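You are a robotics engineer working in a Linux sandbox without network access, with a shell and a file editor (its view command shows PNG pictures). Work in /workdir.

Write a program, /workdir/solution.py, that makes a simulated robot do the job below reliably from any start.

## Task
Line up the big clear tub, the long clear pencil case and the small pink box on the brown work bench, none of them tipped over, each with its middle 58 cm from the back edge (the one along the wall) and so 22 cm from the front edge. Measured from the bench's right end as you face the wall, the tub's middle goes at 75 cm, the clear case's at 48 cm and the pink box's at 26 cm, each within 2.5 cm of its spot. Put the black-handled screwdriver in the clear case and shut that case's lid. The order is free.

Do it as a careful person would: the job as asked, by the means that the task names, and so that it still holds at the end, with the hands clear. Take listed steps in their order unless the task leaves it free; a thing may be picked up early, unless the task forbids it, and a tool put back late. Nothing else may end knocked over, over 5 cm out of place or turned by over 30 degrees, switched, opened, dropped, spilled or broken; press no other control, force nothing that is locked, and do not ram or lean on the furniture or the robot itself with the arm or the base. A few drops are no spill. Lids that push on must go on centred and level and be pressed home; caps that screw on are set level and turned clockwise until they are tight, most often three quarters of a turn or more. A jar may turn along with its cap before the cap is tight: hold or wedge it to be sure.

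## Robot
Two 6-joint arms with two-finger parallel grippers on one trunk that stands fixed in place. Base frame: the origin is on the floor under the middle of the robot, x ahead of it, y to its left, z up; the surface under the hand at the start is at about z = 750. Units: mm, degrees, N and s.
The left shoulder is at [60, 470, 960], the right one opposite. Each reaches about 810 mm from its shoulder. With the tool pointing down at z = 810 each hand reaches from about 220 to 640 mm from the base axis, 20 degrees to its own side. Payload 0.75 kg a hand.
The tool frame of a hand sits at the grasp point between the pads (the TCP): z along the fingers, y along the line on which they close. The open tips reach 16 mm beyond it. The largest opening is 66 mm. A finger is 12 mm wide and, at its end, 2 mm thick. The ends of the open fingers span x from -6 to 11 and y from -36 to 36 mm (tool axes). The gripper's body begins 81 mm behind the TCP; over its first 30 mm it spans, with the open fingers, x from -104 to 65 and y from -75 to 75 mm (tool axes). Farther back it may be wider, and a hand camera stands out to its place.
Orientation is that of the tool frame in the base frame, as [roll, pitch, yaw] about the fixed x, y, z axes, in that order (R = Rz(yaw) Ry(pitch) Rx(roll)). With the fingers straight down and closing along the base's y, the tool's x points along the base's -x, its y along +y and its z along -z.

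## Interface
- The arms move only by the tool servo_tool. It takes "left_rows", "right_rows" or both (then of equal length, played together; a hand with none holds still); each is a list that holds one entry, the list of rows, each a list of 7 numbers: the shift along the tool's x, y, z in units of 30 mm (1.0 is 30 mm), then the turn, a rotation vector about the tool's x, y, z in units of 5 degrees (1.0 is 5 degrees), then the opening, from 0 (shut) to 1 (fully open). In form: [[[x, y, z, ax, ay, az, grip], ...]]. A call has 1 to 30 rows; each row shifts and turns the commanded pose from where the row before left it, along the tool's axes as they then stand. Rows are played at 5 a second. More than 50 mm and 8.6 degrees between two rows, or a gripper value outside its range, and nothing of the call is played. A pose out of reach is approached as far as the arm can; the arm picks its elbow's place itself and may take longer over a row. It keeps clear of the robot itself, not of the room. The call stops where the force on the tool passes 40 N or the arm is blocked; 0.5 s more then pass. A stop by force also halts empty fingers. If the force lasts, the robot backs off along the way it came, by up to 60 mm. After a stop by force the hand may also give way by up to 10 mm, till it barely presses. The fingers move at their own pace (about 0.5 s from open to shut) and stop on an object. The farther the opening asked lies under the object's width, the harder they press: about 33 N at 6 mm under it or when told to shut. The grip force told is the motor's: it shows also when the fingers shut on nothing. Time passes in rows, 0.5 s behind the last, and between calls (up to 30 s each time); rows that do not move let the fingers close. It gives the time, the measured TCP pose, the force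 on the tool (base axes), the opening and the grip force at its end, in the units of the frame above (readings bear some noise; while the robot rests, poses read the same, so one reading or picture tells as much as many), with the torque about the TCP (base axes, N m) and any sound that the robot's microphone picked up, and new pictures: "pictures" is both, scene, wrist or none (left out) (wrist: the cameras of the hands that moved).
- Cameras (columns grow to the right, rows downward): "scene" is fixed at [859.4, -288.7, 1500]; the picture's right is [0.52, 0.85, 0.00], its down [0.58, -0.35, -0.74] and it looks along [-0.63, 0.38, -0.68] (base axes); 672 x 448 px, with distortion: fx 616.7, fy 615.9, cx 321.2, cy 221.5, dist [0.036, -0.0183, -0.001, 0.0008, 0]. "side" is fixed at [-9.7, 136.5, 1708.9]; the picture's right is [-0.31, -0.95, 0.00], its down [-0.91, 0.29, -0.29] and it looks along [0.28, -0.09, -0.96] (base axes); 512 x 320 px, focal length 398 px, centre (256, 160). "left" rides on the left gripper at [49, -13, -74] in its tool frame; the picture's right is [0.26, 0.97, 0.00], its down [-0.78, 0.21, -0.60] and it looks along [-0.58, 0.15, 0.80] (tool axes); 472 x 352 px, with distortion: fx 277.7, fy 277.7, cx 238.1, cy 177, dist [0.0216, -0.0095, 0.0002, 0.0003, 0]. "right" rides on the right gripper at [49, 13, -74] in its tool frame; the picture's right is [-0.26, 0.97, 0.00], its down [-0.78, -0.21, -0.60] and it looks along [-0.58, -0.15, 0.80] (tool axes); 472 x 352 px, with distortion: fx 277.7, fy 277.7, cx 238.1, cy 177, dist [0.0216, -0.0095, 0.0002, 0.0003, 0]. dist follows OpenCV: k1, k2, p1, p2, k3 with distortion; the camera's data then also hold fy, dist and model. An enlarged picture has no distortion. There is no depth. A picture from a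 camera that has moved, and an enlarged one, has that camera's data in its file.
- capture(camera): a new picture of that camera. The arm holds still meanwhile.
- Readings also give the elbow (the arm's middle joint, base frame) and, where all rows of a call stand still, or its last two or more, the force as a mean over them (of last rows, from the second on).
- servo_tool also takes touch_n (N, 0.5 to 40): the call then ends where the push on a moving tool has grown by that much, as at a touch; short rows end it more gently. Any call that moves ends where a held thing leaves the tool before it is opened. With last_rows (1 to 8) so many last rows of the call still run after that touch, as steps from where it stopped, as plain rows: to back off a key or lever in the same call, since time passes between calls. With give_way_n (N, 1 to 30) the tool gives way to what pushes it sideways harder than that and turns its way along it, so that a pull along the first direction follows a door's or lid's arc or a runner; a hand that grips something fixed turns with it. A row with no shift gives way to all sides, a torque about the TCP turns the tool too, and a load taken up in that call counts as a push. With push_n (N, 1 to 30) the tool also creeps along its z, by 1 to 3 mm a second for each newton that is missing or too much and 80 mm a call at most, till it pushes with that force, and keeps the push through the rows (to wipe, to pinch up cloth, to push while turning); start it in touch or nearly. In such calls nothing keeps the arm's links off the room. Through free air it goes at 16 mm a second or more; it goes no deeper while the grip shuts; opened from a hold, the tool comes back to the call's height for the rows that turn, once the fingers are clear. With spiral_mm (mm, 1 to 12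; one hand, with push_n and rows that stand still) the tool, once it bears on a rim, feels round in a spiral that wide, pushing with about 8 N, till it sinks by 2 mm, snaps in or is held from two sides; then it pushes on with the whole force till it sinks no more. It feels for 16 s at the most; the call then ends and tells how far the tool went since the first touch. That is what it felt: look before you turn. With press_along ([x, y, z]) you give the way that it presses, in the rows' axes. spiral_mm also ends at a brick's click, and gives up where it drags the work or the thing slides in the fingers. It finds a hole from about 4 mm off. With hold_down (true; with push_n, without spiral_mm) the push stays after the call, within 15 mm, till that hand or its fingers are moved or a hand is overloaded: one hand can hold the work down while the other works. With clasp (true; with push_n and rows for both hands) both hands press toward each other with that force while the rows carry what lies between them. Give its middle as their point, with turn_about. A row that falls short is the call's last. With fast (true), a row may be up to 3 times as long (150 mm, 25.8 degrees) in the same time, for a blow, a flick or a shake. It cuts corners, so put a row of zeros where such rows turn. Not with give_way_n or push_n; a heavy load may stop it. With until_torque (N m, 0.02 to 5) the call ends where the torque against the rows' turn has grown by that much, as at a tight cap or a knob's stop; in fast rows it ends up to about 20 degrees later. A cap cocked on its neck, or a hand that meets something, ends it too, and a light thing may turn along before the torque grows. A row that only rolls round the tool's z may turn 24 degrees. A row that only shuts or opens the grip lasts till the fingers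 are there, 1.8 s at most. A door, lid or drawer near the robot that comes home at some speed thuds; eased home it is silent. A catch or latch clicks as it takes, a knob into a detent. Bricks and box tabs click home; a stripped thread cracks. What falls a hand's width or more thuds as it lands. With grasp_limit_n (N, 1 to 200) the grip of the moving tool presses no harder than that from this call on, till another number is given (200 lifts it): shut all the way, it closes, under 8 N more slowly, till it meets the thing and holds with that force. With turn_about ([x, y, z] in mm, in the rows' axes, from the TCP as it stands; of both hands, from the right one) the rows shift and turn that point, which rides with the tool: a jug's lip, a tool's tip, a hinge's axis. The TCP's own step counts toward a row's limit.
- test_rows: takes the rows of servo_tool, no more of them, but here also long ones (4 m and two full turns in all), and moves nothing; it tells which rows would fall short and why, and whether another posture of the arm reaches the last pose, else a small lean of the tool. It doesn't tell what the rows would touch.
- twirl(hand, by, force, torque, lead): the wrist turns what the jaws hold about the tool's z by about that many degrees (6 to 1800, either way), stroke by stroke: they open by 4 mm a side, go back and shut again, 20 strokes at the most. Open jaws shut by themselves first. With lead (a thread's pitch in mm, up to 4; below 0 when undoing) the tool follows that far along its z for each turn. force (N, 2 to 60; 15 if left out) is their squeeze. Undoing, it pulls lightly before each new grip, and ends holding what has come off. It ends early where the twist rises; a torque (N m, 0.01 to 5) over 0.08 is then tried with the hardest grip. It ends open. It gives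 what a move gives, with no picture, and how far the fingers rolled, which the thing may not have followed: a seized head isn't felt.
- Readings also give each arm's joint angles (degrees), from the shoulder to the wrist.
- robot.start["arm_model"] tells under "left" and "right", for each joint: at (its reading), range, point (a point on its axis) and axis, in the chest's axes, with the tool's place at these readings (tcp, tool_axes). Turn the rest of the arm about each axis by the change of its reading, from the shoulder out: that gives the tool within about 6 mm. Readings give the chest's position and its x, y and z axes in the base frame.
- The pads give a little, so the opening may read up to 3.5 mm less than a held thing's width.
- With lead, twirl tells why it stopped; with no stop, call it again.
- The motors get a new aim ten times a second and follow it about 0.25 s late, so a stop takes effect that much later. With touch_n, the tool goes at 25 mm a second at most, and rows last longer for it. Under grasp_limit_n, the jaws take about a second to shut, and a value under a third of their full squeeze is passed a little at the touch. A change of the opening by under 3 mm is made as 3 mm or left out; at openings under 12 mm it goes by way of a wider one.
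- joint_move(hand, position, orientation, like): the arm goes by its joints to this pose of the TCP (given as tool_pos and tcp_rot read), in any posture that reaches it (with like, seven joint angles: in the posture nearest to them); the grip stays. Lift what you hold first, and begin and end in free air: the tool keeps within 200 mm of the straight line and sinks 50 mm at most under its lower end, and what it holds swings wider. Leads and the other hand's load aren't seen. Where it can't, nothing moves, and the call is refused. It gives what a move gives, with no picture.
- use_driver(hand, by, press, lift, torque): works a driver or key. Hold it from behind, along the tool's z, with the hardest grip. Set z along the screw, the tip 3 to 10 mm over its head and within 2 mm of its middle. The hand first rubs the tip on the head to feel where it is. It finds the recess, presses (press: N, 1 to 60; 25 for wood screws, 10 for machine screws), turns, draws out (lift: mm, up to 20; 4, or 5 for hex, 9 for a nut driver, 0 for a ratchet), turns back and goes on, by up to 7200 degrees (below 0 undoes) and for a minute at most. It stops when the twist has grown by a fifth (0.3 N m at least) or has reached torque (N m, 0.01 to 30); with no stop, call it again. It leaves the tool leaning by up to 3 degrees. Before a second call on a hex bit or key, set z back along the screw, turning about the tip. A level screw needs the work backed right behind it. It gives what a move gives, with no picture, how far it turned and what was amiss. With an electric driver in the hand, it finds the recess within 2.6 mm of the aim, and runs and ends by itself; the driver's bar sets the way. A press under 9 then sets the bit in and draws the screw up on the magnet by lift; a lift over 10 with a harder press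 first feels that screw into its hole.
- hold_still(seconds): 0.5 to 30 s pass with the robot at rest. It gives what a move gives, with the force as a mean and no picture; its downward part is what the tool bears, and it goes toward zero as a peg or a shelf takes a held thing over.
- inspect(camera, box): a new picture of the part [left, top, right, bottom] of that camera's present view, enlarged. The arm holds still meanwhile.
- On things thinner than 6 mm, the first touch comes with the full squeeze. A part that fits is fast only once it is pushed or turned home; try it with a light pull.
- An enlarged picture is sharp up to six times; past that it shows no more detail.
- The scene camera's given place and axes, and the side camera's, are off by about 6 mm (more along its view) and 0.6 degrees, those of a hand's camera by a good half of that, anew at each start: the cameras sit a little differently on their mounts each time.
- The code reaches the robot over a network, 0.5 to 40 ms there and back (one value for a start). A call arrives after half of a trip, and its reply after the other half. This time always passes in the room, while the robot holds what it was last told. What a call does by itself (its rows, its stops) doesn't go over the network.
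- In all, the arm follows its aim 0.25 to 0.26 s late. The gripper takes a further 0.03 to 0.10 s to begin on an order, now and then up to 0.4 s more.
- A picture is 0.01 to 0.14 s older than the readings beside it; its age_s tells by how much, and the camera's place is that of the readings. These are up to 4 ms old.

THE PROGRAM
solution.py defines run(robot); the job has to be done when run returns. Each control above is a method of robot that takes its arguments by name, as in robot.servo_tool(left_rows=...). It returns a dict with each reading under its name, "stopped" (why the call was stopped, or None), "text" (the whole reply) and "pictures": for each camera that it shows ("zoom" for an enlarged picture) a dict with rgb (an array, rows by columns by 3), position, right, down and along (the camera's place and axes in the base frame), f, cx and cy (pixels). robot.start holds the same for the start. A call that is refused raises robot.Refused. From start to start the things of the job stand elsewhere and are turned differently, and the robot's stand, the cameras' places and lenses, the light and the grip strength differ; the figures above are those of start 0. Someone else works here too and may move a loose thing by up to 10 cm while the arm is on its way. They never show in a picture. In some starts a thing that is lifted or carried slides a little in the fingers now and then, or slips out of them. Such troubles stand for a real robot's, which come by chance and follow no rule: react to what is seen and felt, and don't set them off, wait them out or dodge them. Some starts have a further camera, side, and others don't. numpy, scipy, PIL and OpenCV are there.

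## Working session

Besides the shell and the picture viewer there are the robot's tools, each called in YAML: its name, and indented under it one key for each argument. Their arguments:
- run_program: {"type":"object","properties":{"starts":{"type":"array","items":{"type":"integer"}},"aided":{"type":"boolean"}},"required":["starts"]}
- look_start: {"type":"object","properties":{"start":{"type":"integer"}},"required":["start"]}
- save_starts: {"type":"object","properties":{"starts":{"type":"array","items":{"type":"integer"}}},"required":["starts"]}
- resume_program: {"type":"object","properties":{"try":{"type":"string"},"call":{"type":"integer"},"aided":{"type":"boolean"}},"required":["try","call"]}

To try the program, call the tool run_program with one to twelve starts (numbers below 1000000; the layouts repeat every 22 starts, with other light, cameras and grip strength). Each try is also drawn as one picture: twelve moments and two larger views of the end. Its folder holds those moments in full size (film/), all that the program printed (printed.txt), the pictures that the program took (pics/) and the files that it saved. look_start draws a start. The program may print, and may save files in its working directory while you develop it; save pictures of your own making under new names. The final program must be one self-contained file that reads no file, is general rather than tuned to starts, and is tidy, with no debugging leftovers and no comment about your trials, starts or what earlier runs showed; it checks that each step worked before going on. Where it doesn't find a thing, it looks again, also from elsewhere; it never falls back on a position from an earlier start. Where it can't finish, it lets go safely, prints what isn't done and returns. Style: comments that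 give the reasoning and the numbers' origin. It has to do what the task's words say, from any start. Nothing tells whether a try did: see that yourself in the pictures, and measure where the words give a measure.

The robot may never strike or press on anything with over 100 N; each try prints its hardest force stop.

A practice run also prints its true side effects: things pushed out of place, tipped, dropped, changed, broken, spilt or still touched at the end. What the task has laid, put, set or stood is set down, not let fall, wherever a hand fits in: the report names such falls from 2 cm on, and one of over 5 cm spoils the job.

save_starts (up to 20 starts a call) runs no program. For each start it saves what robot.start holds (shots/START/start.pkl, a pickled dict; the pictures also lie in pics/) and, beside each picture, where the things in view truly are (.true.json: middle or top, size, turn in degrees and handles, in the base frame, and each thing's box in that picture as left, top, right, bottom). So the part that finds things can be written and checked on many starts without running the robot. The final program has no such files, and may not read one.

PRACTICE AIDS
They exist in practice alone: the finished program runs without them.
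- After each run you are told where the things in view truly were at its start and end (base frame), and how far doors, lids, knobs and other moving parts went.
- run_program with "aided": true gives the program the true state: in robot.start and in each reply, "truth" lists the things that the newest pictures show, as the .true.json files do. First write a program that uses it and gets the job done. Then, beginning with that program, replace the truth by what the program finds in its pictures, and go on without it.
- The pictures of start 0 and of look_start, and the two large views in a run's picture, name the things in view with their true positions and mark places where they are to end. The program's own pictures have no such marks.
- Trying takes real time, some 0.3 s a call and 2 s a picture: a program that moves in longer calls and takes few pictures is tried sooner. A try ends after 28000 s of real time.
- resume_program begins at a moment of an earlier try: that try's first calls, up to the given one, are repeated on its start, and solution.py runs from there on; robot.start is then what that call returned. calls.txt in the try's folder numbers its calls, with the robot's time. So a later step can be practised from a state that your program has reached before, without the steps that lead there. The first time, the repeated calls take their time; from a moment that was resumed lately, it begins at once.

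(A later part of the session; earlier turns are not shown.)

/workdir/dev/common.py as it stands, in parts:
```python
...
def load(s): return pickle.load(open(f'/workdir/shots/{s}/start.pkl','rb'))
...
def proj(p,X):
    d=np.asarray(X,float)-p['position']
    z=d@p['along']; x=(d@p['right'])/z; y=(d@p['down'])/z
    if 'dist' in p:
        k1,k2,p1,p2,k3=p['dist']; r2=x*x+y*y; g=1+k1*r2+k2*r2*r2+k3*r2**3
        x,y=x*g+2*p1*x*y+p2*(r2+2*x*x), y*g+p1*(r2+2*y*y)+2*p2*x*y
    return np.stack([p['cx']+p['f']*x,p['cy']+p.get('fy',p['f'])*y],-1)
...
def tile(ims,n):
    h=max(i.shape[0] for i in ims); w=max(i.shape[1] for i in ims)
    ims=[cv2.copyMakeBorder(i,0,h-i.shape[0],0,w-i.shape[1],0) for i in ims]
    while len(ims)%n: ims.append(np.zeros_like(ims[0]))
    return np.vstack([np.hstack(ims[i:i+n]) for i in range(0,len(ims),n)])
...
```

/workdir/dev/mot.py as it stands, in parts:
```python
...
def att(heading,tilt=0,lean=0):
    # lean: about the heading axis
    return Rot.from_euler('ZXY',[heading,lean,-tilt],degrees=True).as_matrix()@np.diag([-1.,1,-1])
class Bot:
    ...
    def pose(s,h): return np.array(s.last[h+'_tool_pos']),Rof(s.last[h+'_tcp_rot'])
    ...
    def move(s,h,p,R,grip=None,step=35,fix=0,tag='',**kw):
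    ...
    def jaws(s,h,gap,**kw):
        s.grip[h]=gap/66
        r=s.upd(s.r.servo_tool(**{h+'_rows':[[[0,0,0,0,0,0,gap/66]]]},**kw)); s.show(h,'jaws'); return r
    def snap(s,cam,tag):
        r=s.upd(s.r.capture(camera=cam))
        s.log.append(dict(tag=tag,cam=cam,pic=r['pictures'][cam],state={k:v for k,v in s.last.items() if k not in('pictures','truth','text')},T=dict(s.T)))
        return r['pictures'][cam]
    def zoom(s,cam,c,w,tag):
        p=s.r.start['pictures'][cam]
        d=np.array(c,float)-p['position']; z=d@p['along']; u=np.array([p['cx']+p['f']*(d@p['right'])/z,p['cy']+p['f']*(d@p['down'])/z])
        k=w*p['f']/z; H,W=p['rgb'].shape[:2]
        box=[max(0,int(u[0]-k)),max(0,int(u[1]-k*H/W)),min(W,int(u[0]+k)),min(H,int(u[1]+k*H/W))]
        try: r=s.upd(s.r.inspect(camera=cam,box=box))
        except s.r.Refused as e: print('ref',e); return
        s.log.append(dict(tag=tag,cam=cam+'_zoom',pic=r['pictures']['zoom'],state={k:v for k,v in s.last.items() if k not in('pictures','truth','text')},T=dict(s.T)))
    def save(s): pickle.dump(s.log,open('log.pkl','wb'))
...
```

run_program:
  starts: [11]

```text
start 11: the program ran to its end; ended at 5 s after 74 calls; force stops 0; side effects: none; picture: runs/006_start11/film.png
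truly, at the start (base frame, mm): clear pencil case middle [261.0, -130.0, 760.0], turned -90.0 degrees; work bench top [580.0, 110.0, 750.0], turned -90.0 degrees; screwdriver middle [243.0, 70.0, 758.0], turned -120.0 degrees; clear pencil case top [261.0, -130.0, 752.0], turned -90.0 degrees; clear pencil case lid middle [313.0, -130.0, 799.0], turned to 115.0 degrees (shut 0.0, open 115.0); storage tub middle [505.0, 316.0, 802.0], turned 90.0 degrees; pink box middle [247.0, -292.0, 761.0], turned -90.0 degrees; pink box lid middle [305.0, -292.0, 805.0], turned to 115.0 degrees (shut 0.0, open 115.0); artificial plant middle [583.0, -16.0, 781.0], turned -129.0 degrees; plush flower middle [592.0, -149.0, 768.0]; striped plush pig middle [684.0, -151.0, 776.0]; drive stick middle [712.0, -204.0, 787.0], turned to -0.0 degrees (shut 0.0, open 25.0)
truly, at the end (base frame, mm): clear pencil case middle [261.0, -130.0, 760.0], turned -90.0 degrees; work bench top [580.0, 110.0, 750.0], turned -90.0 degrees; screwdriver middle [243.0, 70.0, 758.0], turned -120.0 degrees; clear pencil case top [261.0, -130.0, 752.0], turned -90.0 degrees; clear pencil case lid middle [313.0, -130.0, 799.0], turned to 115.0 degrees (shut 0.0, open 115.0); storage tub middle [505.0, 316.0, 802.0], turned 90.0 degrees; pink box middle [247.0, -292.0, 761.0], turned -90.0 degrees; pink box lid middle [305.0, -292.0, 805.0], turned to 115.0 degrees (shut 0.0, open 115.0); plush flower middle [592.0, -149.0, 768.0]
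truly, parts that move: clear pencil case lid turns from 0 (shut) to 115 (open) degrees: 115 at the start, 115 to 115 on the way, 115 at the end; pink box lid turns from 0 (shut) to 115 (open) degrees: 115 at the start, 115 to 115 on the way, 115 at the end; drive stick turns from 0 (shut) to 25 (open) degrees: -0 at the start, -0 to -0 on the way, -0 at the end
1.9 left  [332.3, 298.1, 998.3] [ 2.3 -1.9 -1.7] [179.8, -0.8, -179.9] F [13.0, -9.0, 3.0] gap 65.9 0.0 []
3.3 right  [332.7, -348.4, 996.0] [ 2.7  1.6 -4. ] [-179.7, -0.8, -180.0] F [12.8, 5.9, 2.3] gap 65.9 0.2 []
every row is in reach
right hand would fall short: row 3 (row 3: the arm would meet the robot's body; short by 4.0 mm and 0.0 degrees; no clear posture reaches the last pose from here; it does with the tool turned by [-11.0, 11.0, 0.0] degrees about the base axes)
right (0, 0, 0) 205.0 3: the arm would meet the robot's body; short by 4.0 mm and 0.0 degrees; no clear posture 
right (0, 10, 0) 245.0 3: the arm would meet the robot's body; short by 5.0 mm and 0.0 degrees; no clear posture 
right (0, -10, 0) 195.0 3: the arm would meet the robot's body; short by 4.0 mm and 0.0 degrees; no clear posture 
right (90, 0, 0) 235.0 3: the arm would meet the robot's body; short by 5.0 mm and 0.0 degrees; no clear posture 
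left (0, 0, 0) 205.0 : the arm would meet the robot's body; short by 4.0 mm and 0.0 degrees; no clear posture r
left (0, 25, 0) 270.0 : the arm would meet the robot's body; short by 5.0 mm and 0.0 degrees; no clear posture r
left (-90, 0, 0) 235.0 : the arm would meet the robot's body; short by 4.0 mm and 0.0 degrees; no clear posture r
left (-90, 25, 0) 235.0 : the arm would meet the robot's body; short by 5.0 mm and 0.0 degrees; no clear posture r
left (-90, 25, -10) 225.0 : the arm would meet the robot's body; short by 7.0 mm and 0.0 degrees; no clear posture r
left (-90, 25, 10) 260.0 : the arm would meet the robot's body; short by 5.0 mm and 0.0 degrees; no clear posture r
left (-45, 25, 0) 255.0 : the arm would meet the robot's body; short by 6.0 mm and 0.0 degrees; no clear posture r
left (-135, 25, 0) 220.0 : the arm would meet the robot's body; short by 5.0 mm and 0.0 degrees; no clear posture r
left (-180, 25, 0) 330 (row 1: joint 6 at its end (1 is at the shoulder); short by 55.0 mm and 48.0 degrees; anot
left (-180, 0, 0) 330 (row 1: joint 6 at its end (1 is at the shoulder); short by 59.0 mm and 51.0 degrees; anot
```

```bash
cd /workdir; cat > solution.py <<'E'
import sys; sys.path.insert(0,'/workdir/dev')
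from mot import *
def run(robot):
    b=Bot(robot)
    b.move('left',[250,450,1000],att(0)); b.move('right',[250,-500,1000],att(0))
    b.snap('side','park'); b.snap('scene','park')
    B=np.array(b.T['work bench_top']['top'])
    def tr(*ns):
        b.snap('side','t')
        for n in ns:
            t=b.T[n]; print('   TRUE',n,t['centre'],t.get('yaw'),t.get('tilt'),t.get('now'))
    def touch(h,R,depth):
        p=b.pose(h)[0]
        r=b.move(h,p-[0,0,depth],R,step=5,touch_n=5,tag='touch'); print(r['text'].split('\n')[0][:200])
        return b.pose(h)[0]
    def carry(h,n,off,goal,R):
        c=b.c(n); g=np.array([c[0]+off[0],c[1]+off[1],0])
        b.move(h,g+[0,0,900],R,grip=40); b.move(h,g+[0,0,805],R,fix=1); b.snap(h,'pre'); b.zoom('scene',g+[0,0,790],130,n+' pre')
        p=touch(h,R,55); b.move(h,p+[0,0,4],R,fix=1); b.jaws(h,0); b.snap(h,'held'); b.zoom('scene',g+[0,0,790],130,n+' held'); tr(n)
        p=b.pose(h)[0]; c=b.c(n); d=np.array([goal[0]-c[0],goal[1]-c[1],0])
        b.move(h,p+[0,0,12],R,step=6,fix=1); tr(n)
        b.move(h,p+d+[0,0,12],R,step=15,fix=1); tr(n)
        b.move(h,p+d,R,step=6); tr(n); b.jaws(h,30); tr(n)
        b.move(h,p+d+[0,0,130],R); tr(n)
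    carry('left','clear pencil case',[-5,96],B+[-180,-180,0],att(0,5))
    b.move('left',[300,300,950],att(0))
    carry('right','pink box',[-5,-51],B+[-180,-400,0],att(0,5))
    b.move('right',[300,-500,950],att(0))
    # screwdriver
    h='left'; s=b.T['screwdriver']; a=s['yaw']; u=np.array([np.cos(np.radians(a)),np.sin(np.radians(a)),0]); g=np.array(s['centre'])-20*u; g[2]=0
    if a>100: a-=360
    R=att(a,25)
    b.move(h,g+[0,0,900],R,grip=45); b.move(h,g+[0,0,800],R,fix=1); b.snap(h,'pre'); b.zoom('scene',g+[0,0,790],130,'sd pre')
    p=touch(h,R,50); b.move(h,p+[0,0,3],R,fix=1); b.jaws(h,0); b.snap(h,'held'); b.zoom('scene',g+[0,0,790],130,'sd held'); tr('screwdriver')
    p=b.pose(h)[0]; z0=p[2]
    b.move(h,p+[0,0,35],R,step=10,fix=1); tr('screwdriver'); b.snap(h,'lifted')
    R=att(-90,25); c=b.c('clear pencil case')
    b.move(h,[B[0]-290,B[1],z0+35],R,step=20); b.move(h,[c[0]-20,B[1],z0+35],R,step=20); b.move(h,[c[0],c[1]+25,z0+35],R,step=20,fix=2); tr('screwdriver'); b.snap(h,'over'); b.zoom('scene',c+[0,0,20],150,'sd over')
    p=touch(h,R,45); tr('screwdriver','clear pencil case'); b.jaws(h,26); tr('screwdriver'); b.zoom('scene',c+[0,0,20],150,'sd in'); b.snap(h,'in')
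    b.move(h,p+[0,0,120],R,step=20); tr('screwdriver','clear pencil case'); b.snap(h,'out')
    b.move('left',[300,300,950],att(0))
    b.save()
E
```

```text
(no output)
```

run_program:
  starts: [0]
  aided: true

```text
start 0: the program ran to its end; ended at 65 s after 88 calls; force stops 0; side effects: none; picture: runs/007_start0/film.png
truly, at the start (base frame, mm): clear pencil case middle [332.0, 13.0, 760.0], turned -90.0 degrees; work bench top [580.0, 160.0, 750.0], turned -90.0 degrees; screwdriver middle [260.0, 172.0, 758.0], turned -14.0 degrees; clear pencil case top [332.0, 13.0, 752.0], turned -90.0 degrees; clear pencil case lid middle [384.0, 13.0, 799.0], turned to 115.0 degrees (shut 0.0, open 115.0); storage tub middle [506.0, 294.0, 802.0], turned -96.0 degrees; pink box middle [299.0, -317.0, 761.0], turned -90.0 degrees; pink box lid middle [358.0, -317.0, 805.0], turned to 115.0 degrees (shut 0.0, open 115.0); plush flower middle [592.0, -99.0, 768.0]; artificial plant middle [583.0, 34.0, 781.0], turned -129.0 degrees; striped plush pig middle [684.0, -101.0, 776.0]; drive stick middle [712.0, -154.0, 787.0], turned to -0.0 degrees (shut 0.0, open 25.0)
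truly, at the end (base frame, mm): clear pencil case middle [348.0, 17.0, 760.0], turned -99.0 degrees; work bench top [580.0, 160.0, 750.0], turned -90.0 degrees; screwdriver middle [260.0, 172.0, 758.0], turned -14.0 degrees; clear pencil case top [348.0, 17.0, 752.0], turned -99.0 degrees; clear pencil case lid middle [399.0, 9.0, 799.0], turned to 115.0 degrees (shut 0.0, open 115.0); storage tub middle [506.0, 294.0, 802.0], turned -96.0 degrees; pink box middle [376.0, -227.0, 761.0], turned -80.0 degrees; pink box lid middle [434.0, -217.0, 805.0], turned to 115.0 degrees (shut 0.0, open 115.0); artificial plant middle [583.0, 34.0, 781.0], turned -129.0 degrees
truly, parts that move: clear pencil case lid turns from 0 (shut) to 115 (open) degrees: 115 at the start, 115 to 115 on the way, 115 at the end; pink box lid turns from 0 (shut) to 115 (open) degrees: 115 at the start, 115 to 115 on the way, 115 at the end; drive stick turns from 0 (shut) to 25 (open) degrees: -0 at the start, -0 to -0 on the way, -0 at the end; rear wheels turns from 0 (shut) to 360 (open) degrees: 0 at the start, 0 to 0 on the way, 0 at the end
0.9, 4.9] gap 0.0 25.6 []
   TRUE pink box [371.0, -245.0, 767.0] -83.0 9 None
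37.6 right jaws [412.0, -202.5, 794.4]  [179.9, 5.3, 179.9] F [2.5, 2.7, 4.2] gap 30.0 0.0 []
   TRUE pink box [376.0, -227.0, 761.0] -80.0 0 None
39.0 right  [408.5, -208.1, 901.5] [ -2.7  -2.  -20. ] [-178.8, 3.4, -180.0] F [-0.8, 0.9, -7.5] gap 30.0 0.1 []
   TRUE pink box [376.0, -227.0, 761.0] -80.0 0 None
41.5 right  [305.0, -498.6, 955.5] [5.  1.4 5.5] [178.7, 0.8, -179.6] F [10.9, -1.0, 0.0] gap 30.0 0.1 []
43.0 left  [241.9, 178.0, 904.0] [1.3 1.2 4. ] [-179.6, 25.3, 166.8] F [1.4, -3.2, 6.4] gap 45.0 0.1 []
44.8 left  [240.6, 175.7, 798.8] [ 0.  -1.1 -1.2] [179.9, 25.2, 165.7] F [-0.3, -2.7, 4.9] gap 45.0 0.0 []
45.6 left touch [240.7, 176.1, 797.6] [ 0.1  0.4 48.8] [179.9, 25.2, 165.8] F [-0.3, -2.8, 5.5] gap 45.0 0.1 []
t: 45.6
47.0 left  [239.1, 180.1, 795.5] [-1.6  4.  -5.1] [179.0, 24.1, 165.8] F [-1.7, 2.5, -6.0] gap 45.0 0.0 []
48.1 left jaws [239.3, 179.9, 795.7]  [179.0, 24.1, 165.8] F [-2.1, 1.2, -5.4] gap 0.0 25.8 []
   TRUE screwdriver [260.0, 172.0, 758.0] -14.0 0 None
50.3 left  [239.7, 180.2, 830.5] [ 0.4  0.3 -0.2] [179.9, 25.0, 166.1] F [1.4, -4.6, -8.7] gap 0.0 25.6 []
   TRUE screwdriver [260.0, 172.0, 758.0] -14.0 0 None
53.0 left  [287.6, 159.1, 839.8] [-2.4 -0.9  9.1] [179.4, 26.1, 89.6] F [-9.7, 6.8, 3.0] gap 0.0 26.1 []
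54.2 left  [327.0, 158.5, 832.4] [-1.  -1.5  1.7] [-179.7, 25.3, 90.2] F [-10.2, 6.2, 3.4] gap 0.0 25.7 []
57.6 left  [346.6, 40.8, 825.8] [-1.4 -1.2 -4.9] [-179.5, 24.8, 90.1] F [7.7, -9.3, -1.2] gap 0.0 26.0 []
   TRUE screwdriver [260.0, 172.0, 758.0] -14.0 0 None
STOP stopped in row 5 (left hand): the force on the tool changed by as much as was asked; the commanded pose now lies on the row's line, as far along as the tool got
59.1 left touch [347.1, 41.0, 820.8] [ 0.5  0.2 40. ] [179.5, 25.5, 89.5] F [-5.6, 5.6, -3.1] gap 0.0 26.5 []
t: 59.1
   TRUE screwdriver [260.0, 172.0, 758.0] -14.0 0 None
   TRUE clear pencil case [348.0, 17.0, 760.0] -99.0 0 None
60.1 left jaws [347.1, 41.4, 820.8]  [179.5, 25.3, 89.4] F [-4.6, 5.0, -2.9] gap 26.0 0.0 []
   TRUE screwdriver [260.0, 172.0, 758.0] -14.0 0 None
62.0 left  [346.1, 41.7, 929.3] [ -1.    0.7 -11.5] [-179.1, 24.1, 90.6] F [-1.1, 0.2, -8.9] gap 26.0 0.1 []
   TRUE screwdriver [260.0, 172.0, 758.0] -14.0 0 None
   TRUE clear pencil case [348.0, 17.0, 760.0] -99.0 0 None
65.5 left  [301.8, 296.1, 953.6] [ 1.8 -3.9  3.6] [-178.1, 0.8, 179.8] F [10.9, -7.7, -0.9] gap 26.0 0.0 []
```

```bash
cd /workdir; head -42 runs/007_start0/printed.txt | cut -c1-190
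```

```text
2.1 left  [249.2, 447.3, 1001.4] [-0.8 -2.7  1.4] [-179.6, -0.3, 179.9] F [9.0, -2.0, 5.7] gap 66.0 0.1 []
5.0 right  [250.0, -499.0, 999.2] [ 0.   1.  -0.8] [179.5, 0.0, -179.8] F [10.5, -2.0, 2.7] gap 66.0 0.0 []
7.8 left  [327.8, 113.3, 902.0] [0.8 4.3 2. ] [179.5, 5.6, -179.9] F [-7.7, 12.5, -1.2] gap 40.0 0.0 []
9.6 left  [326.5, 108.6, 802.8] [-0.5 -0.4 -2.2] [-179.6, 5.0, 179.9] F [-0.6, -0.7, 3.4] gap 40.0 0.1 []
STOP stopped in row 4 (left hand): the force on the tool changed by as much as was asked; the commanded pose now lies on the row's line, as far along as the tool got
11.0 left touch [325.0, 110.3, 788.4] [-1.5  1.7 40.6] [179.6, 4.4, 179.8] F [1.8, -4.6, -4.5] gap 40.0 0.0 []
t: 11.0
12.5 left  [325.8, 111.6, 790.6] [ 0.8  1.3 -1.8] [179.5, 4.9, 180.0] F [8.7, -12.8, -6.3] gap 40.0 0.0 []
13.4 left jaws [326.0, 111.5, 791.0]  [179.5, 5.0, -179.9] F [9.5, -12.7, -6.2] gap 0.0 25.7 []
   TRUE clear pencil case [332.0, 13.0, 760.0] -90.0 0 None
15.0 left  [324.6, 111.5, 803.9] [-1.4  0.   0.9] [179.9, 4.8, 179.8] F [3.4, -6.2, -6.9] gap 0.0 25.4 []
   TRUE clear pencil case [332.0, 13.0, 760.0] -90.0 0 None
17.5 left  [395.8, 79.0, 802.7] [ 1.8  0.5 -0.3] [-179.8, 4.9, -180.0] F [-12.7, 14.5, 1.8] gap 0.0 25.7 []
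   TRUE clear pencil case [343.0, 14.0, 767.0] -95.0 13 None
18.4 left  [396.8, 78.3, 793.3] [ 2.8 -0.2  2.3] [-179.9, 5.0, 179.9] F [-3.6, 4.9, 5.1] gap 0.0 25.4 []
   TRUE clear pencil case [346.0, 14.0, 772.0] -95.0 23 None
19.3 left jaws [397.4, 77.6, 793.0]  [-179.9, 5.3, 180.0] F [0.7, 0.4, 5.3] gap 30.0 0.2 []
   TRUE clear pencil case [347.0, 12.0, 773.0] -95.0 26 None
20.7 left  [392.2, 80.4, 898.5] [ -1.8   1.9 -22.5] [177.9, 3.8, -179.9] F [-0.5, 0.9, -7.0] gap 30.0 0.1 []
   TRUE clear pencil case [348.0, 17.0, 760.0] -99.0 0 None
22.6 left  [303.7, 294.9, 956.3] [ 3.7 -5.1  6.3] [-178.3, 0.8, 179.3] F [9.4, -8.3, -0.1] gap 30.0 0.0 []
24.3 right  [293.1, -369.4, 902.5] [-0.9 -1.4  2.5] [-179.8, 5.0, -179.9] F [-4.1, -3.3, 2.6] gap 40.0 0.0 []
26.1 right  [294.9, -367.4, 803.5] [ 0.9  0.6 -1.5] [179.8, 5.1, 179.7] F [2.4, 2.2, 7.1] gap 40.0 0.1 []
STOP stopped in row 5 (right hand): the force on the tool changed by as much as was asked; the commanded pose now lies on the row's line, as far along as the tool got
27.7 right touch [296.8, -366.8, 787.7] [ 1.9  0.6 39.2] [179.5, 5.5, 179.3] F [1.4, -0.6, -1.3] gap 40.1 0.6 []
t: 27.7
29.2 right  [294.3, -368.4, 790.1] [-2.5 -1.6 -1.6] [-179.5, 4.3, -179.8] F [-0.7, -2.3, -9.2] gap 40.0 0.0 []
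30.1 right jaws [296.2, -367.1, 791.5]  [-179.7, 5.0, -179.9] F [3.3, 0.8, -6.9] gap 0.0 26.1 []
   TRUE pink box [285.0, -401.0, 761.0] -60.0 0 None
31.7 right  [296.6, -367.5, 804.6] [ 0.4 -0.4  1.1] [179.9, 5.1, -179.9] F [2.8, -0.2, -6.7] gap 0.0 26.2 []
   TRUE pink box [285.0, -401.0, 761.0] -60.0 0 None
35.8 right  [412.3, -205.0, 803.3] [ 1.1  1.1 -0.2] [-180.0, 5.0, 179.9] F [-9.8, -8.2, 2.4] gap 0.0 26.0 []
   TRUE pink box [369.0, -246.0, 763.0] -84.0 3 None
36.7 right  [412.9, -202.9, 795.2] [1.7 3.2 3.7] [179.7, 5.2, 180.0] F [2.1, 0.9, 4.9] gap 0.0 25.6 []
   TRUE pink box [371.0, -245.0, 767.0] -83.0 9 None
37.6 right jaws [412.0, -202.5, 794.4]  [179.9, 5.3, 179.9] F [2.5, 2.7, 4.2] gap 30.0 0.0 []
   TRUE pink box [376.0, -227.0, 761.0] -80.0 0 None
39.0 right  [408.5, -208.1, 901.5] [ -2.7  -2.  -20. ] [-178.8, 3.4, -180.0] F [-0.8, 0.9, -7.5] gap 30.0 0.1 []
   TRUE pink box [376.0, -227.0, 761.0] -80.0 0 None
41.5 right  [305.0, -498.6, 955.5] [5.  1.4 5.5] [178.7, 0.8, -179.6] F [10.9, -1.0, 0.0] gap 30.0 0.1 []
43.0 left  [241.9, 178.0, 904.0] [1.3 1.2 4. ] [-179.6, 25.3, 166.8] F [1.4, -3.2, 6.4] gap 45.0 0.1 []
44.8 left  [240.6, 175.7, 798.8] [ 0.  -1.1 -1.2] [179.9, 25.2, 165.7] F [-0.3, -2.7, 4.9] gap 45.0 0.0 []
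```

```bash
cd /workdir; python3 - <<'E'
import sys; sys.path.insert(0,'/workdir/dev')
from common import *
L=pickle.load(open(f'runs/007_start0/log.pkl','rb'))
ims=[]
for e in L:
    if e['tag'] in ('clear pencil case pre','sd pre','pink box pre') : ims.append(cv2.resize(cv2.convertScaleAbs(e['pic']['rgb'][:,:,::-1].copy(),alpha=1.5),(528,352)))
for e in L:
    if e['tag'] in ('pre','held') and len(ims)<6: ims.append(cv2.convertScaleAbs(e['pic']['rgb'][:,:,::-1].copy(),alpha=1.5))
cv2.imwrite('dev/a.jpg',tile(ims,3),[1,88])
E
```

```text
(no output)
```

View /workdir/dev/a.jpg

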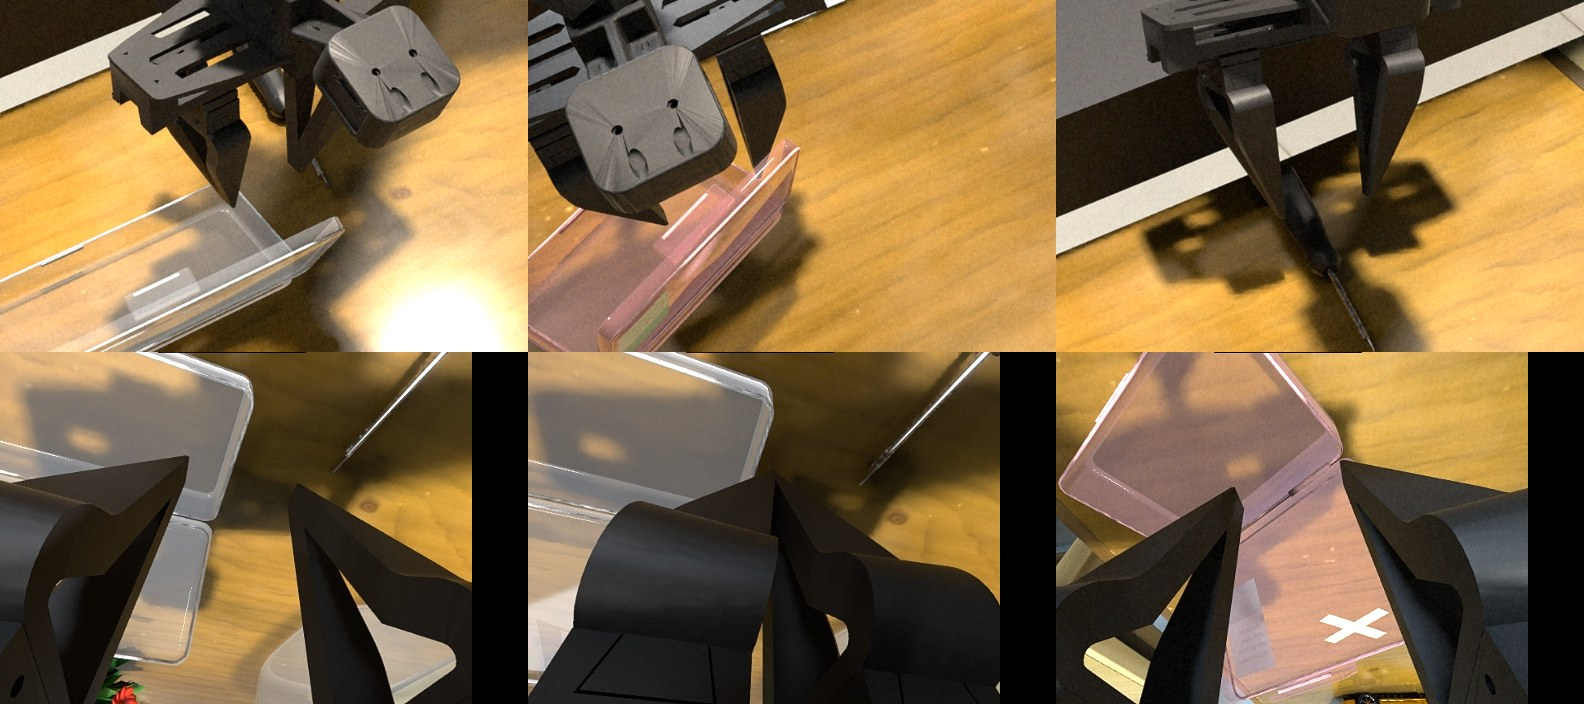

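```bash
cd /workdir; cat > dev/vis0.py <<'E'
import cv2, numpy as np
from scipy.spatial.transform import Rotation
TABLE=750.
def turn(v): return cv2.Rodrigues(np.radians(np.asarray(v,float)))[0]
def rounded(a,b,r,z):
    t=np.radians(np.arange(4)[:,None]*90+np.linspace(0,90,4)).ravel()
    sx=np.repeat([1,-1,-1,1],4); sy=np.repeat([1,1,-1,-1],4)
    return np.c_[sx*(a-r)+r*np.cos(t),sy*(b-r)+r*np.sin(t),np.full(16,z)]
def squircle(a,n,z):
    t=np.radians(np.arange(0,360,7.5)); r=a/(np.abs(np.cos(t))**n+np.abs(np.sin(t))**n)**(1/n)
    return np.c_[r*np.cos(t),r*np.sin(t),np.full(len(t),z)]
def along(P,step,closed=True):
    if closed: P=np.vstack([P,P[:1]])
    d=np.diff(P,axis=0); L=np.linalg.norm(d,axis=1); s=np.r_[0,np.cumsum(L)]
    at=np.arange(step/2,s[-1],step); i=np.searchsorted(s,at)-1
    T=d[i]/L[i,None]
    return P[i]+T*(at-s[i])[:,None],T
class Shape:
    def __init__(s,parts,ridges,tint,contrast,step=5,edges=()):
        s.parts,s.ridges,s.tint,s.contrast,s.step,s.edges=parts,ridges,tint,contrast,step,edges
PALE=(-0.7,0,1); DARK=(-1,0,0.6)
def box(w,l,h,t,ang,hx=0.5,hz=0.,r=6.5,ri=0.8):
    body=np.vstack([rounded(w/2,l/2,r,0.7),rounded(w/2,l/2,r,h)])
    hinge=np.array([w/2+hx,0,h+hz])
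    lid=np.vstack([rounded(w/2,l/2,r,h),rounded(w/2,l/2,r,h+t)])
    lid=(lid-hinge)@turn([0,ang,0]).T+hinge
    return Shape([body,lid],[along(rounded(w/2-ri,l/2-ri,r-ri,h),5)],PALE,0.08)
def tub(a=108.5,n=3.3,sk=7,b=82,nb=3.3,zb=2):
    return Shape([np.vstack([squircle(a,n,104),squircle(a,n,104-sk)]),np.vstack([squircle(a-6,n,104-sk),squircle(b,nb,zb)])],[],PALE,0.05,8)
def driver():
    t=np.radians(np.arange(0,360,30))
    H=np.vstack([np.c_[np.full(12,x),r*np.cos(t),8+r*np.sin(t)] for x,r in ((-67,5),(-62,8.3),(-35,9),(4,7.8),(10,3))])
    return Shape([H],[along(np.array([[13,0,8.],[65,0,8]]),3,False)],DARK,0.2,3)
class View:
    def __init__(s,pic,pivot=None):
        s.rgb=pic['rgb']; s.eye=np.array(pic['position'],float)
        s.axes=Rotation.from_matrix(np.array([pic['right'],pic['down'],pic['along']])).as_matrix()
        s.f=np.array([pic['f'],pic.get('fy',pic['f'])]); s.c=np.array([pic['cx'],pic['cy']]); s.dist=pic.get('dist')
        s.pivot=s.eye if pivot is None else np.array(pivot,float)
        s.logs=np.log(cv2.GaussianBlur(s.rgb.astype(np.float32),(0,0),0.7)+8); s.ch={}
        s.clear=np.zeros(s.rgb.shape[:2],np.uint8); s.clear[3:-3,3:-3]=1
    def channel(s,tint):
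        if tint not in s.ch: s.ch[tint]=s.logs@np.float32(tint)
        return s.ch[tint]
    def local(s,P,err): return ((P-s.pivot-err[3:])@turn(err[:3])+s.pivot-s.eye)@s.axes.T
    def pixels(s,P,err):
        d=s.local(P,err); q=d[...,:2]/np.maximum(d[...,2:],1)
        if s.dist is not None:
            r2=np.minimum((q*q).sum(-1,keepdims=True),1.5); q=q*(1+s.dist[0]*r2+s.dist[1]*r2*r2)
        return q*s.f+s.c
def place(P,pose): return P@turn([0,0,pose[2]]).T+[pose[0],pose[1],TABLE]
def outline(v,sh,pose,err):
    see=lambda P:v.pixels(place(P,pose),err)
    hulls=[]
    for part in sh.parts:
        q=see(part); i=cv2.convexHull(np.float32(q),clockwise=True,returnPoints=False).ravel(); hulls.append((part[i],q[i]))
    Ps,Ts,Ks=[],[],[]
    for k,(P,_) in enumerate(hulls):
        P,T=along(P,sh.step); q=see(P); keep=np.ones(len(P),bool)
        for j,(_,h) in enumerate(hulls):
            if j!=k:
                e=np.roll(h,-1,0)-h; n=np.c_[-e[:,1],e[:,0]]/np.maximum(np.hypot(*e.T),1e-9)[:,None]
                keep&=(q@n.T-(h*n).sum(1)).max(1)>2
        Ps.append(P[keep]);Ts.append(T[keep]);Ks.append(np.zeros(keep.sum(),bool))
    for P,T in sh.edges: Ps.append(P);Ts.append(T);Ks.append(np.zeros(len(P),bool))
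    for P,T in sh.ridges: Ps.append(P);Ts.append(T);Ks.append(np.ones(len(P),bool))
    P,T,K=np.vstack(Ps),np.vstack(Ts),np.concatenate(Ks)
    q=see(P); t=see(P+T)-q; t/=np.maximum(np.hypot(*t.T),1e-9)[:,None]
    return P,q,np.c_[-t[:,1],t[:,0]],K
def evidence(v,sh,pose,err,reach):
    P,q,n,K=outline(v,sh,pose,err)
    H,W=v.clear.shape; iq=np.clip(np.round(q),0,[W-1,H-1]).astype(int); ok=v.clear[iq[:,1],iq[:,0]]>0
    total=len(P); P,q,n,K=P[ok],q[ok],n[ok],K[ok]
    if len(P)<8: return None
    ppm=v.f[0]/np.median(v.local(place(P,pose),err)[:,2]); d=int(np.clip(round(1.6*ppm),2,5))
    s=np.arange(-reach-d,reach+d+1); t=np.c_[n[:,1],-n[:,0]]
    g=np.float32(q[:,None,None]+s[:,None,None]*n[:,None,None]+np.array([-2,0,2])[:,None]*t[:,None,None])
    pr=cv2.remap(v.channel(sh.tint),g.reshape(len(P),-1,2),None,cv2.INTER_LINEAR,borderMode=cv2.BORDER_REPLICATE).reshape(len(P),len(s),3).mean(2)
    m=2*reach+1; at=lambda k:pr[:,d+k:d+k+m]
    step=at(-1)-at(1); ridge=at(0)-0.75*np.maximum(at(-d),at(d))-0.25*np.minimum(at(-d),at(d))
    r=np.maximum(np.where(K[:,None],ridge,step),0)
    return P,q,n,K,r,total
def match(v,sh,pose,err,reach):
    e=evidence(v,sh,pose,err,reach+1)
    if e is None: return None
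    P,q,n,K,r,total=e
    peak=(r[:,1:-1]>=r[:,:-2])&(r[:,1:-1]>=r[:,2:]); s=np.arange(-reach,reach+1)
    g=r[:,1:-1]**2; g=g/(g+sh.contrast**2)*peak*np.exp(-(s/reach)**2)
    i=g.argmax(1); k=np.arange(len(P)); a,b,c=r[k,i],r[k,i+1],r[k,i+2]
    off=s[i]+np.clip(0.5*(a-c)/np.minimum(a-2*b+c,-1e-6),-.5,.5)
    w=g[k,i]
    return dict(P=P,n=n,at=(q*n).sum(1)+off,w=w,off=off,K=K,q=q,total=total,score=(w*np.exp(-(off/1.5)**2/2)/np.exp(-(s[i]/reach)**2)).mean())
def jac(v,m,pose,err):
    x=np.r_[pose,err]; f=lambda x:(v.pixels(place(m['P'],x[:3]),x[3:])*m['n']).sum(1)
    f0=f(x); J=np.array([(f(x+d)-f0)/0.05 for d in np.eye(9)*0.05]).T
    return J,m['at']-f0
def align(v,sh,pose,err,sig,mean=None,sched=(12,9,7,5,4,3,3,3)):
    x=np.r_[pose,err].astype(float); x0=x.copy() if mean is None else mean; sig=np.array(sig,float)
    for reach in sched:
        m=match(v,sh,x[:3],x[3:],reach)
        if m is None: return x,None
        J,r=jac(v,m,x[:3],x[3:]); dx=np.zeros(9)
        for _ in range(3):
            w=m['w']/(1+((r-J@dx)/(reach/3))**2)/(reach/2)**2
            A=(J.T*w)@J+np.diag(sig**-2); dx=np.linalg.solve(A,(J.T*w)@r+(x0-x)/sig**2)
        x+=dx
    return x,match(v,sh,x[:3],x[3:],3)
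def show(v,sh,x,m=None,im=None,s=1):
    if im is None: im=cv2.resize(cv2.convertScaleAbs(v.rgb[:,:,::-1].copy(),alpha=1.2),None,fx=s,fy=s,interpolation=cv2.INTER_CUBIC)
    m=match(v,sh,x[:3],x[3:],3)
    if m is None: return im
    for q,w,o,k in zip(m['q'],m['w'],m['off'],m['K']):
        good=w>0.4 and abs(o)<1.5
        cv2.circle(im,tuple(np.int32(((q+.5)*s-.5)*8)),8,((255,128,0) if k else (0,255,0)) if good else (0,0,255),-1,cv2.LINE_AA,3)
    return im
E
cat > dev/t1.py <<'E'
import sys; sys.path.insert(0,'/workdir/dev')
from common import *; from vis0 import *
SH={'clear pencil case':box(64,194.5,20,7,115),'pink box':box(72.5,103.5,22,7,115),'storage tub':tub(),'screwdriver':driver()}
def tpose(T,n):
    t=T[n]; return np.array([t['centre'][0],t['centre'][1],t['yaw']+(90 if n in('clear pencil case','pink box') else 0)])
def multi(v,sh,p,sig):
    best=None
    for dx in (0,-7,7):
        for dy in (0,-7,7):
            x,m=align(v,sh,p,np.r_[0,0,0,dx,dy,0],sig,np.r_[p,np.zeros(6)])
            if m and (best is None or m['score']>best[1]['score']): best=(x,m)
    return best
if __name__=='__main__':
  ims=[]
  for s in (11,6):
    L=pickle.load(open(f'runs/005_start{s}/log.pkl','rb'))
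    for e in L:
        if e['cam']=='scene_zoom':
            v=View(e['pic']); n=e['tag']; x,m=multi(v,SH[n],tpose(e['T'],n),[.3,.3,.3,.5,.5,.5,5,5,5])
            print(s,n,np.round(x[3:],2),round(m['score'],2)); 
            im=show(v,SH[n],x,s=1.5); c=np.int32(m['q'].mean(0)*1.5); im=cv2.copyMakeBorder(im,300,300,300,300,0); ims.append(im[c[1]+100:c[1]+500,c[0]+60:c[0]+540])
  cv2.imwrite('dev/a.jpg',tile(ims,4),[1,90])
E
time python3 dev/t1.py
```

```text
11 clear pencil case [ 0.12 -0.14 -0.53 -1.03  2.77 -0.57] 0.83
11 pink box [ 0.15 -0.07 -0.49  0.28  3.89  0.17] 0.76
11 storage tub [  0.37   0.03  -0.19  -8.97  -2.15 -13.18] 0.71
11 screwdriver [ 0.33  0.02 -0.28 -0.81  2.45 -0.36] 0.49
6 clear pencil case [-0.24 -0.21  0.32  2.42  0.45 -2.55] 0.89
6 pink box [-0.11  0.07  0.47  3.52  3.78  2.97] 0.8
6 storage tub [  0.04   0.09   0.42   8.85 -12.22 -14.25] 0.7
6 screwdriver [-0.04 -0.03  0.63  1.99 -1.53 -1.62] 0.37
real	0m2.355s
user	0m1.647s
sys	0m0.312s
```

View /workdir/dev/a.jpg

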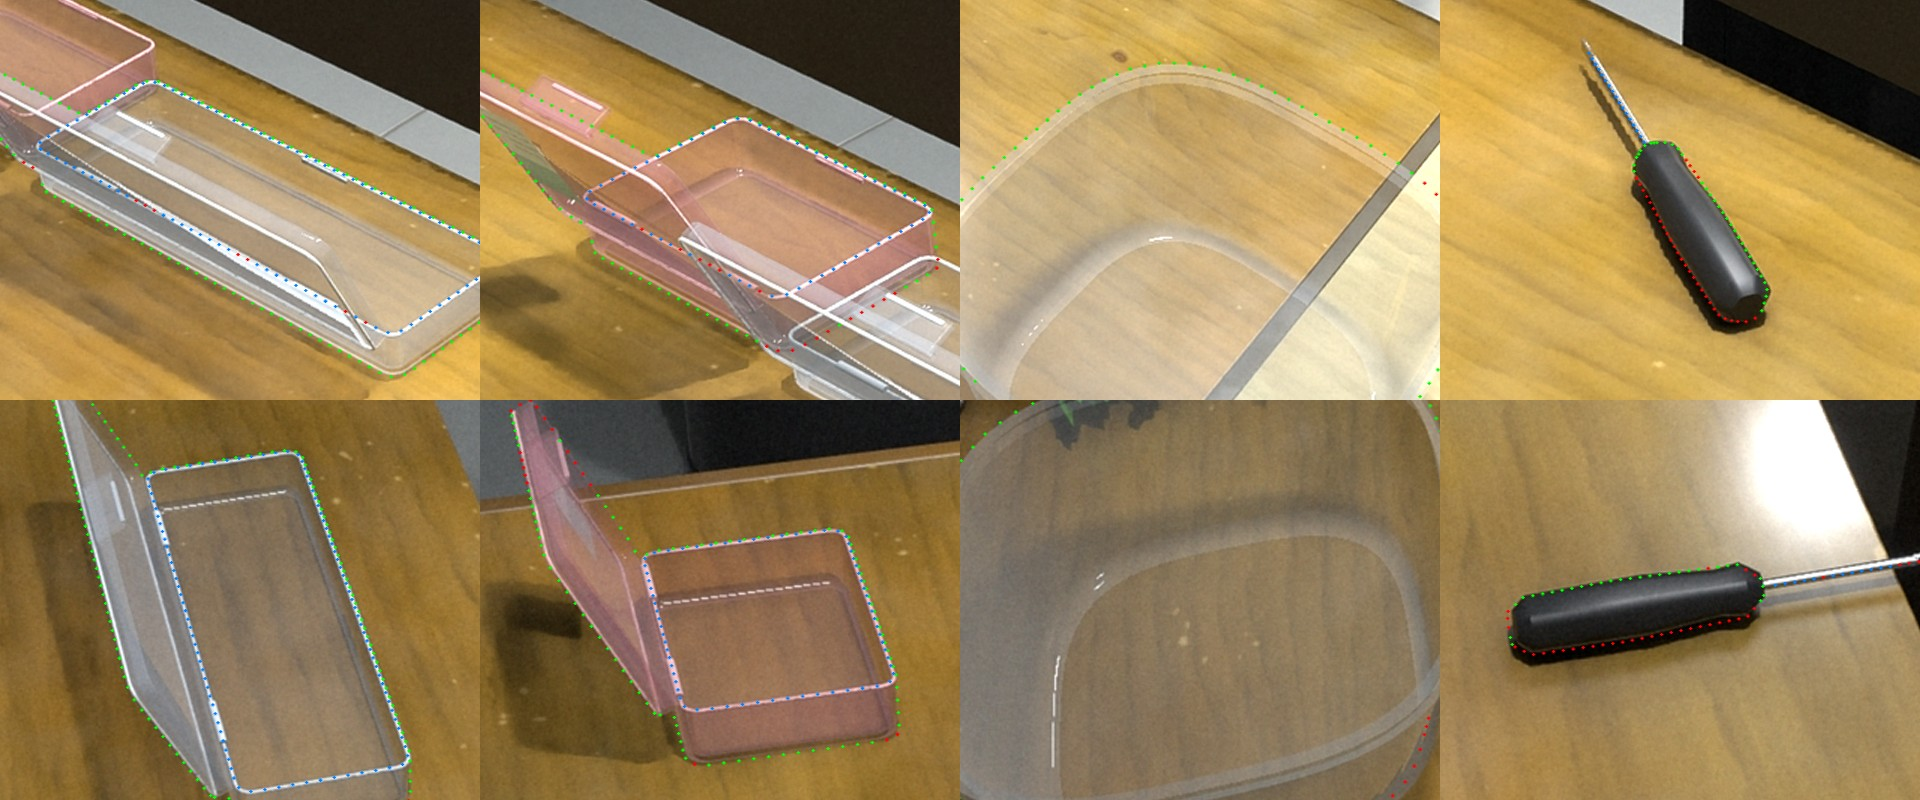

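```bash
cd /workdir; cat > solution.py <<'E'
import sys; sys.path.insert(0,'/workdir/dev')
from mot import *
def run(robot):
    sys.stdout=open('out.txt','w')
    b=Bot(robot)
    b.move('left',[170,620,1100],att(30)); b.move('right',[170,-620,1100],att(-30))
    for cam in ('scene','side'):
        if cam not in robot.start['pictures']: continue
        b.snap(cam,'park')
        for n,w in (('clear pencil case',200),('pink box',170),('storage tub',260),('screwdriver',150)): b.zoom(cam,b.c(n)+[15,0,15],w,n)
    def at(n,d): return np.r_[b.c(n)[:2],750]+d
    h='right'
    for tag,n,d,R in [('bench1','pink box',[20,-40,310],att(0,-25)),('bench2','pink box',[10,-90,230],att(-20,-20)),('pink1','pink box',[-15,-51,140],att(0,0)),('pink2','pink box',[-5,-51,110],att(0,0))]:
        b.move(h,at(n,d),R,tag=tag,step=45); b.snap(h,tag)
    b.move('right',[300,-450,1000],att(0),step=45)
    h='left'
    a=b.T['screwdriver']['yaw']; a=a-360 if a>100 else a; u=np.array([np.cos(np.radians(a)),np.sin(np.radians(a)),0])
    for tag,n,d,R in [('tub1','storage tub',[-100,20,310],att(0,0)),('tub2','storage tub',[-60,100,220],att(0,0)),('sd1','screwdriver',[20,0,300],att(0,-15)),
                      ('case1','clear pencil case',[-15,60,170],att(0,0)),('case2','clear pencil case',[-5,96,110],att(0,0)),('sd2','screwdriver',-20*u+[0,0,130],att(a,0))]:
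        b.move(h,at(n,d),R,tag=tag,step=45); b.snap(h,tag)
    b.save()
E
```

```text
(no output)
```

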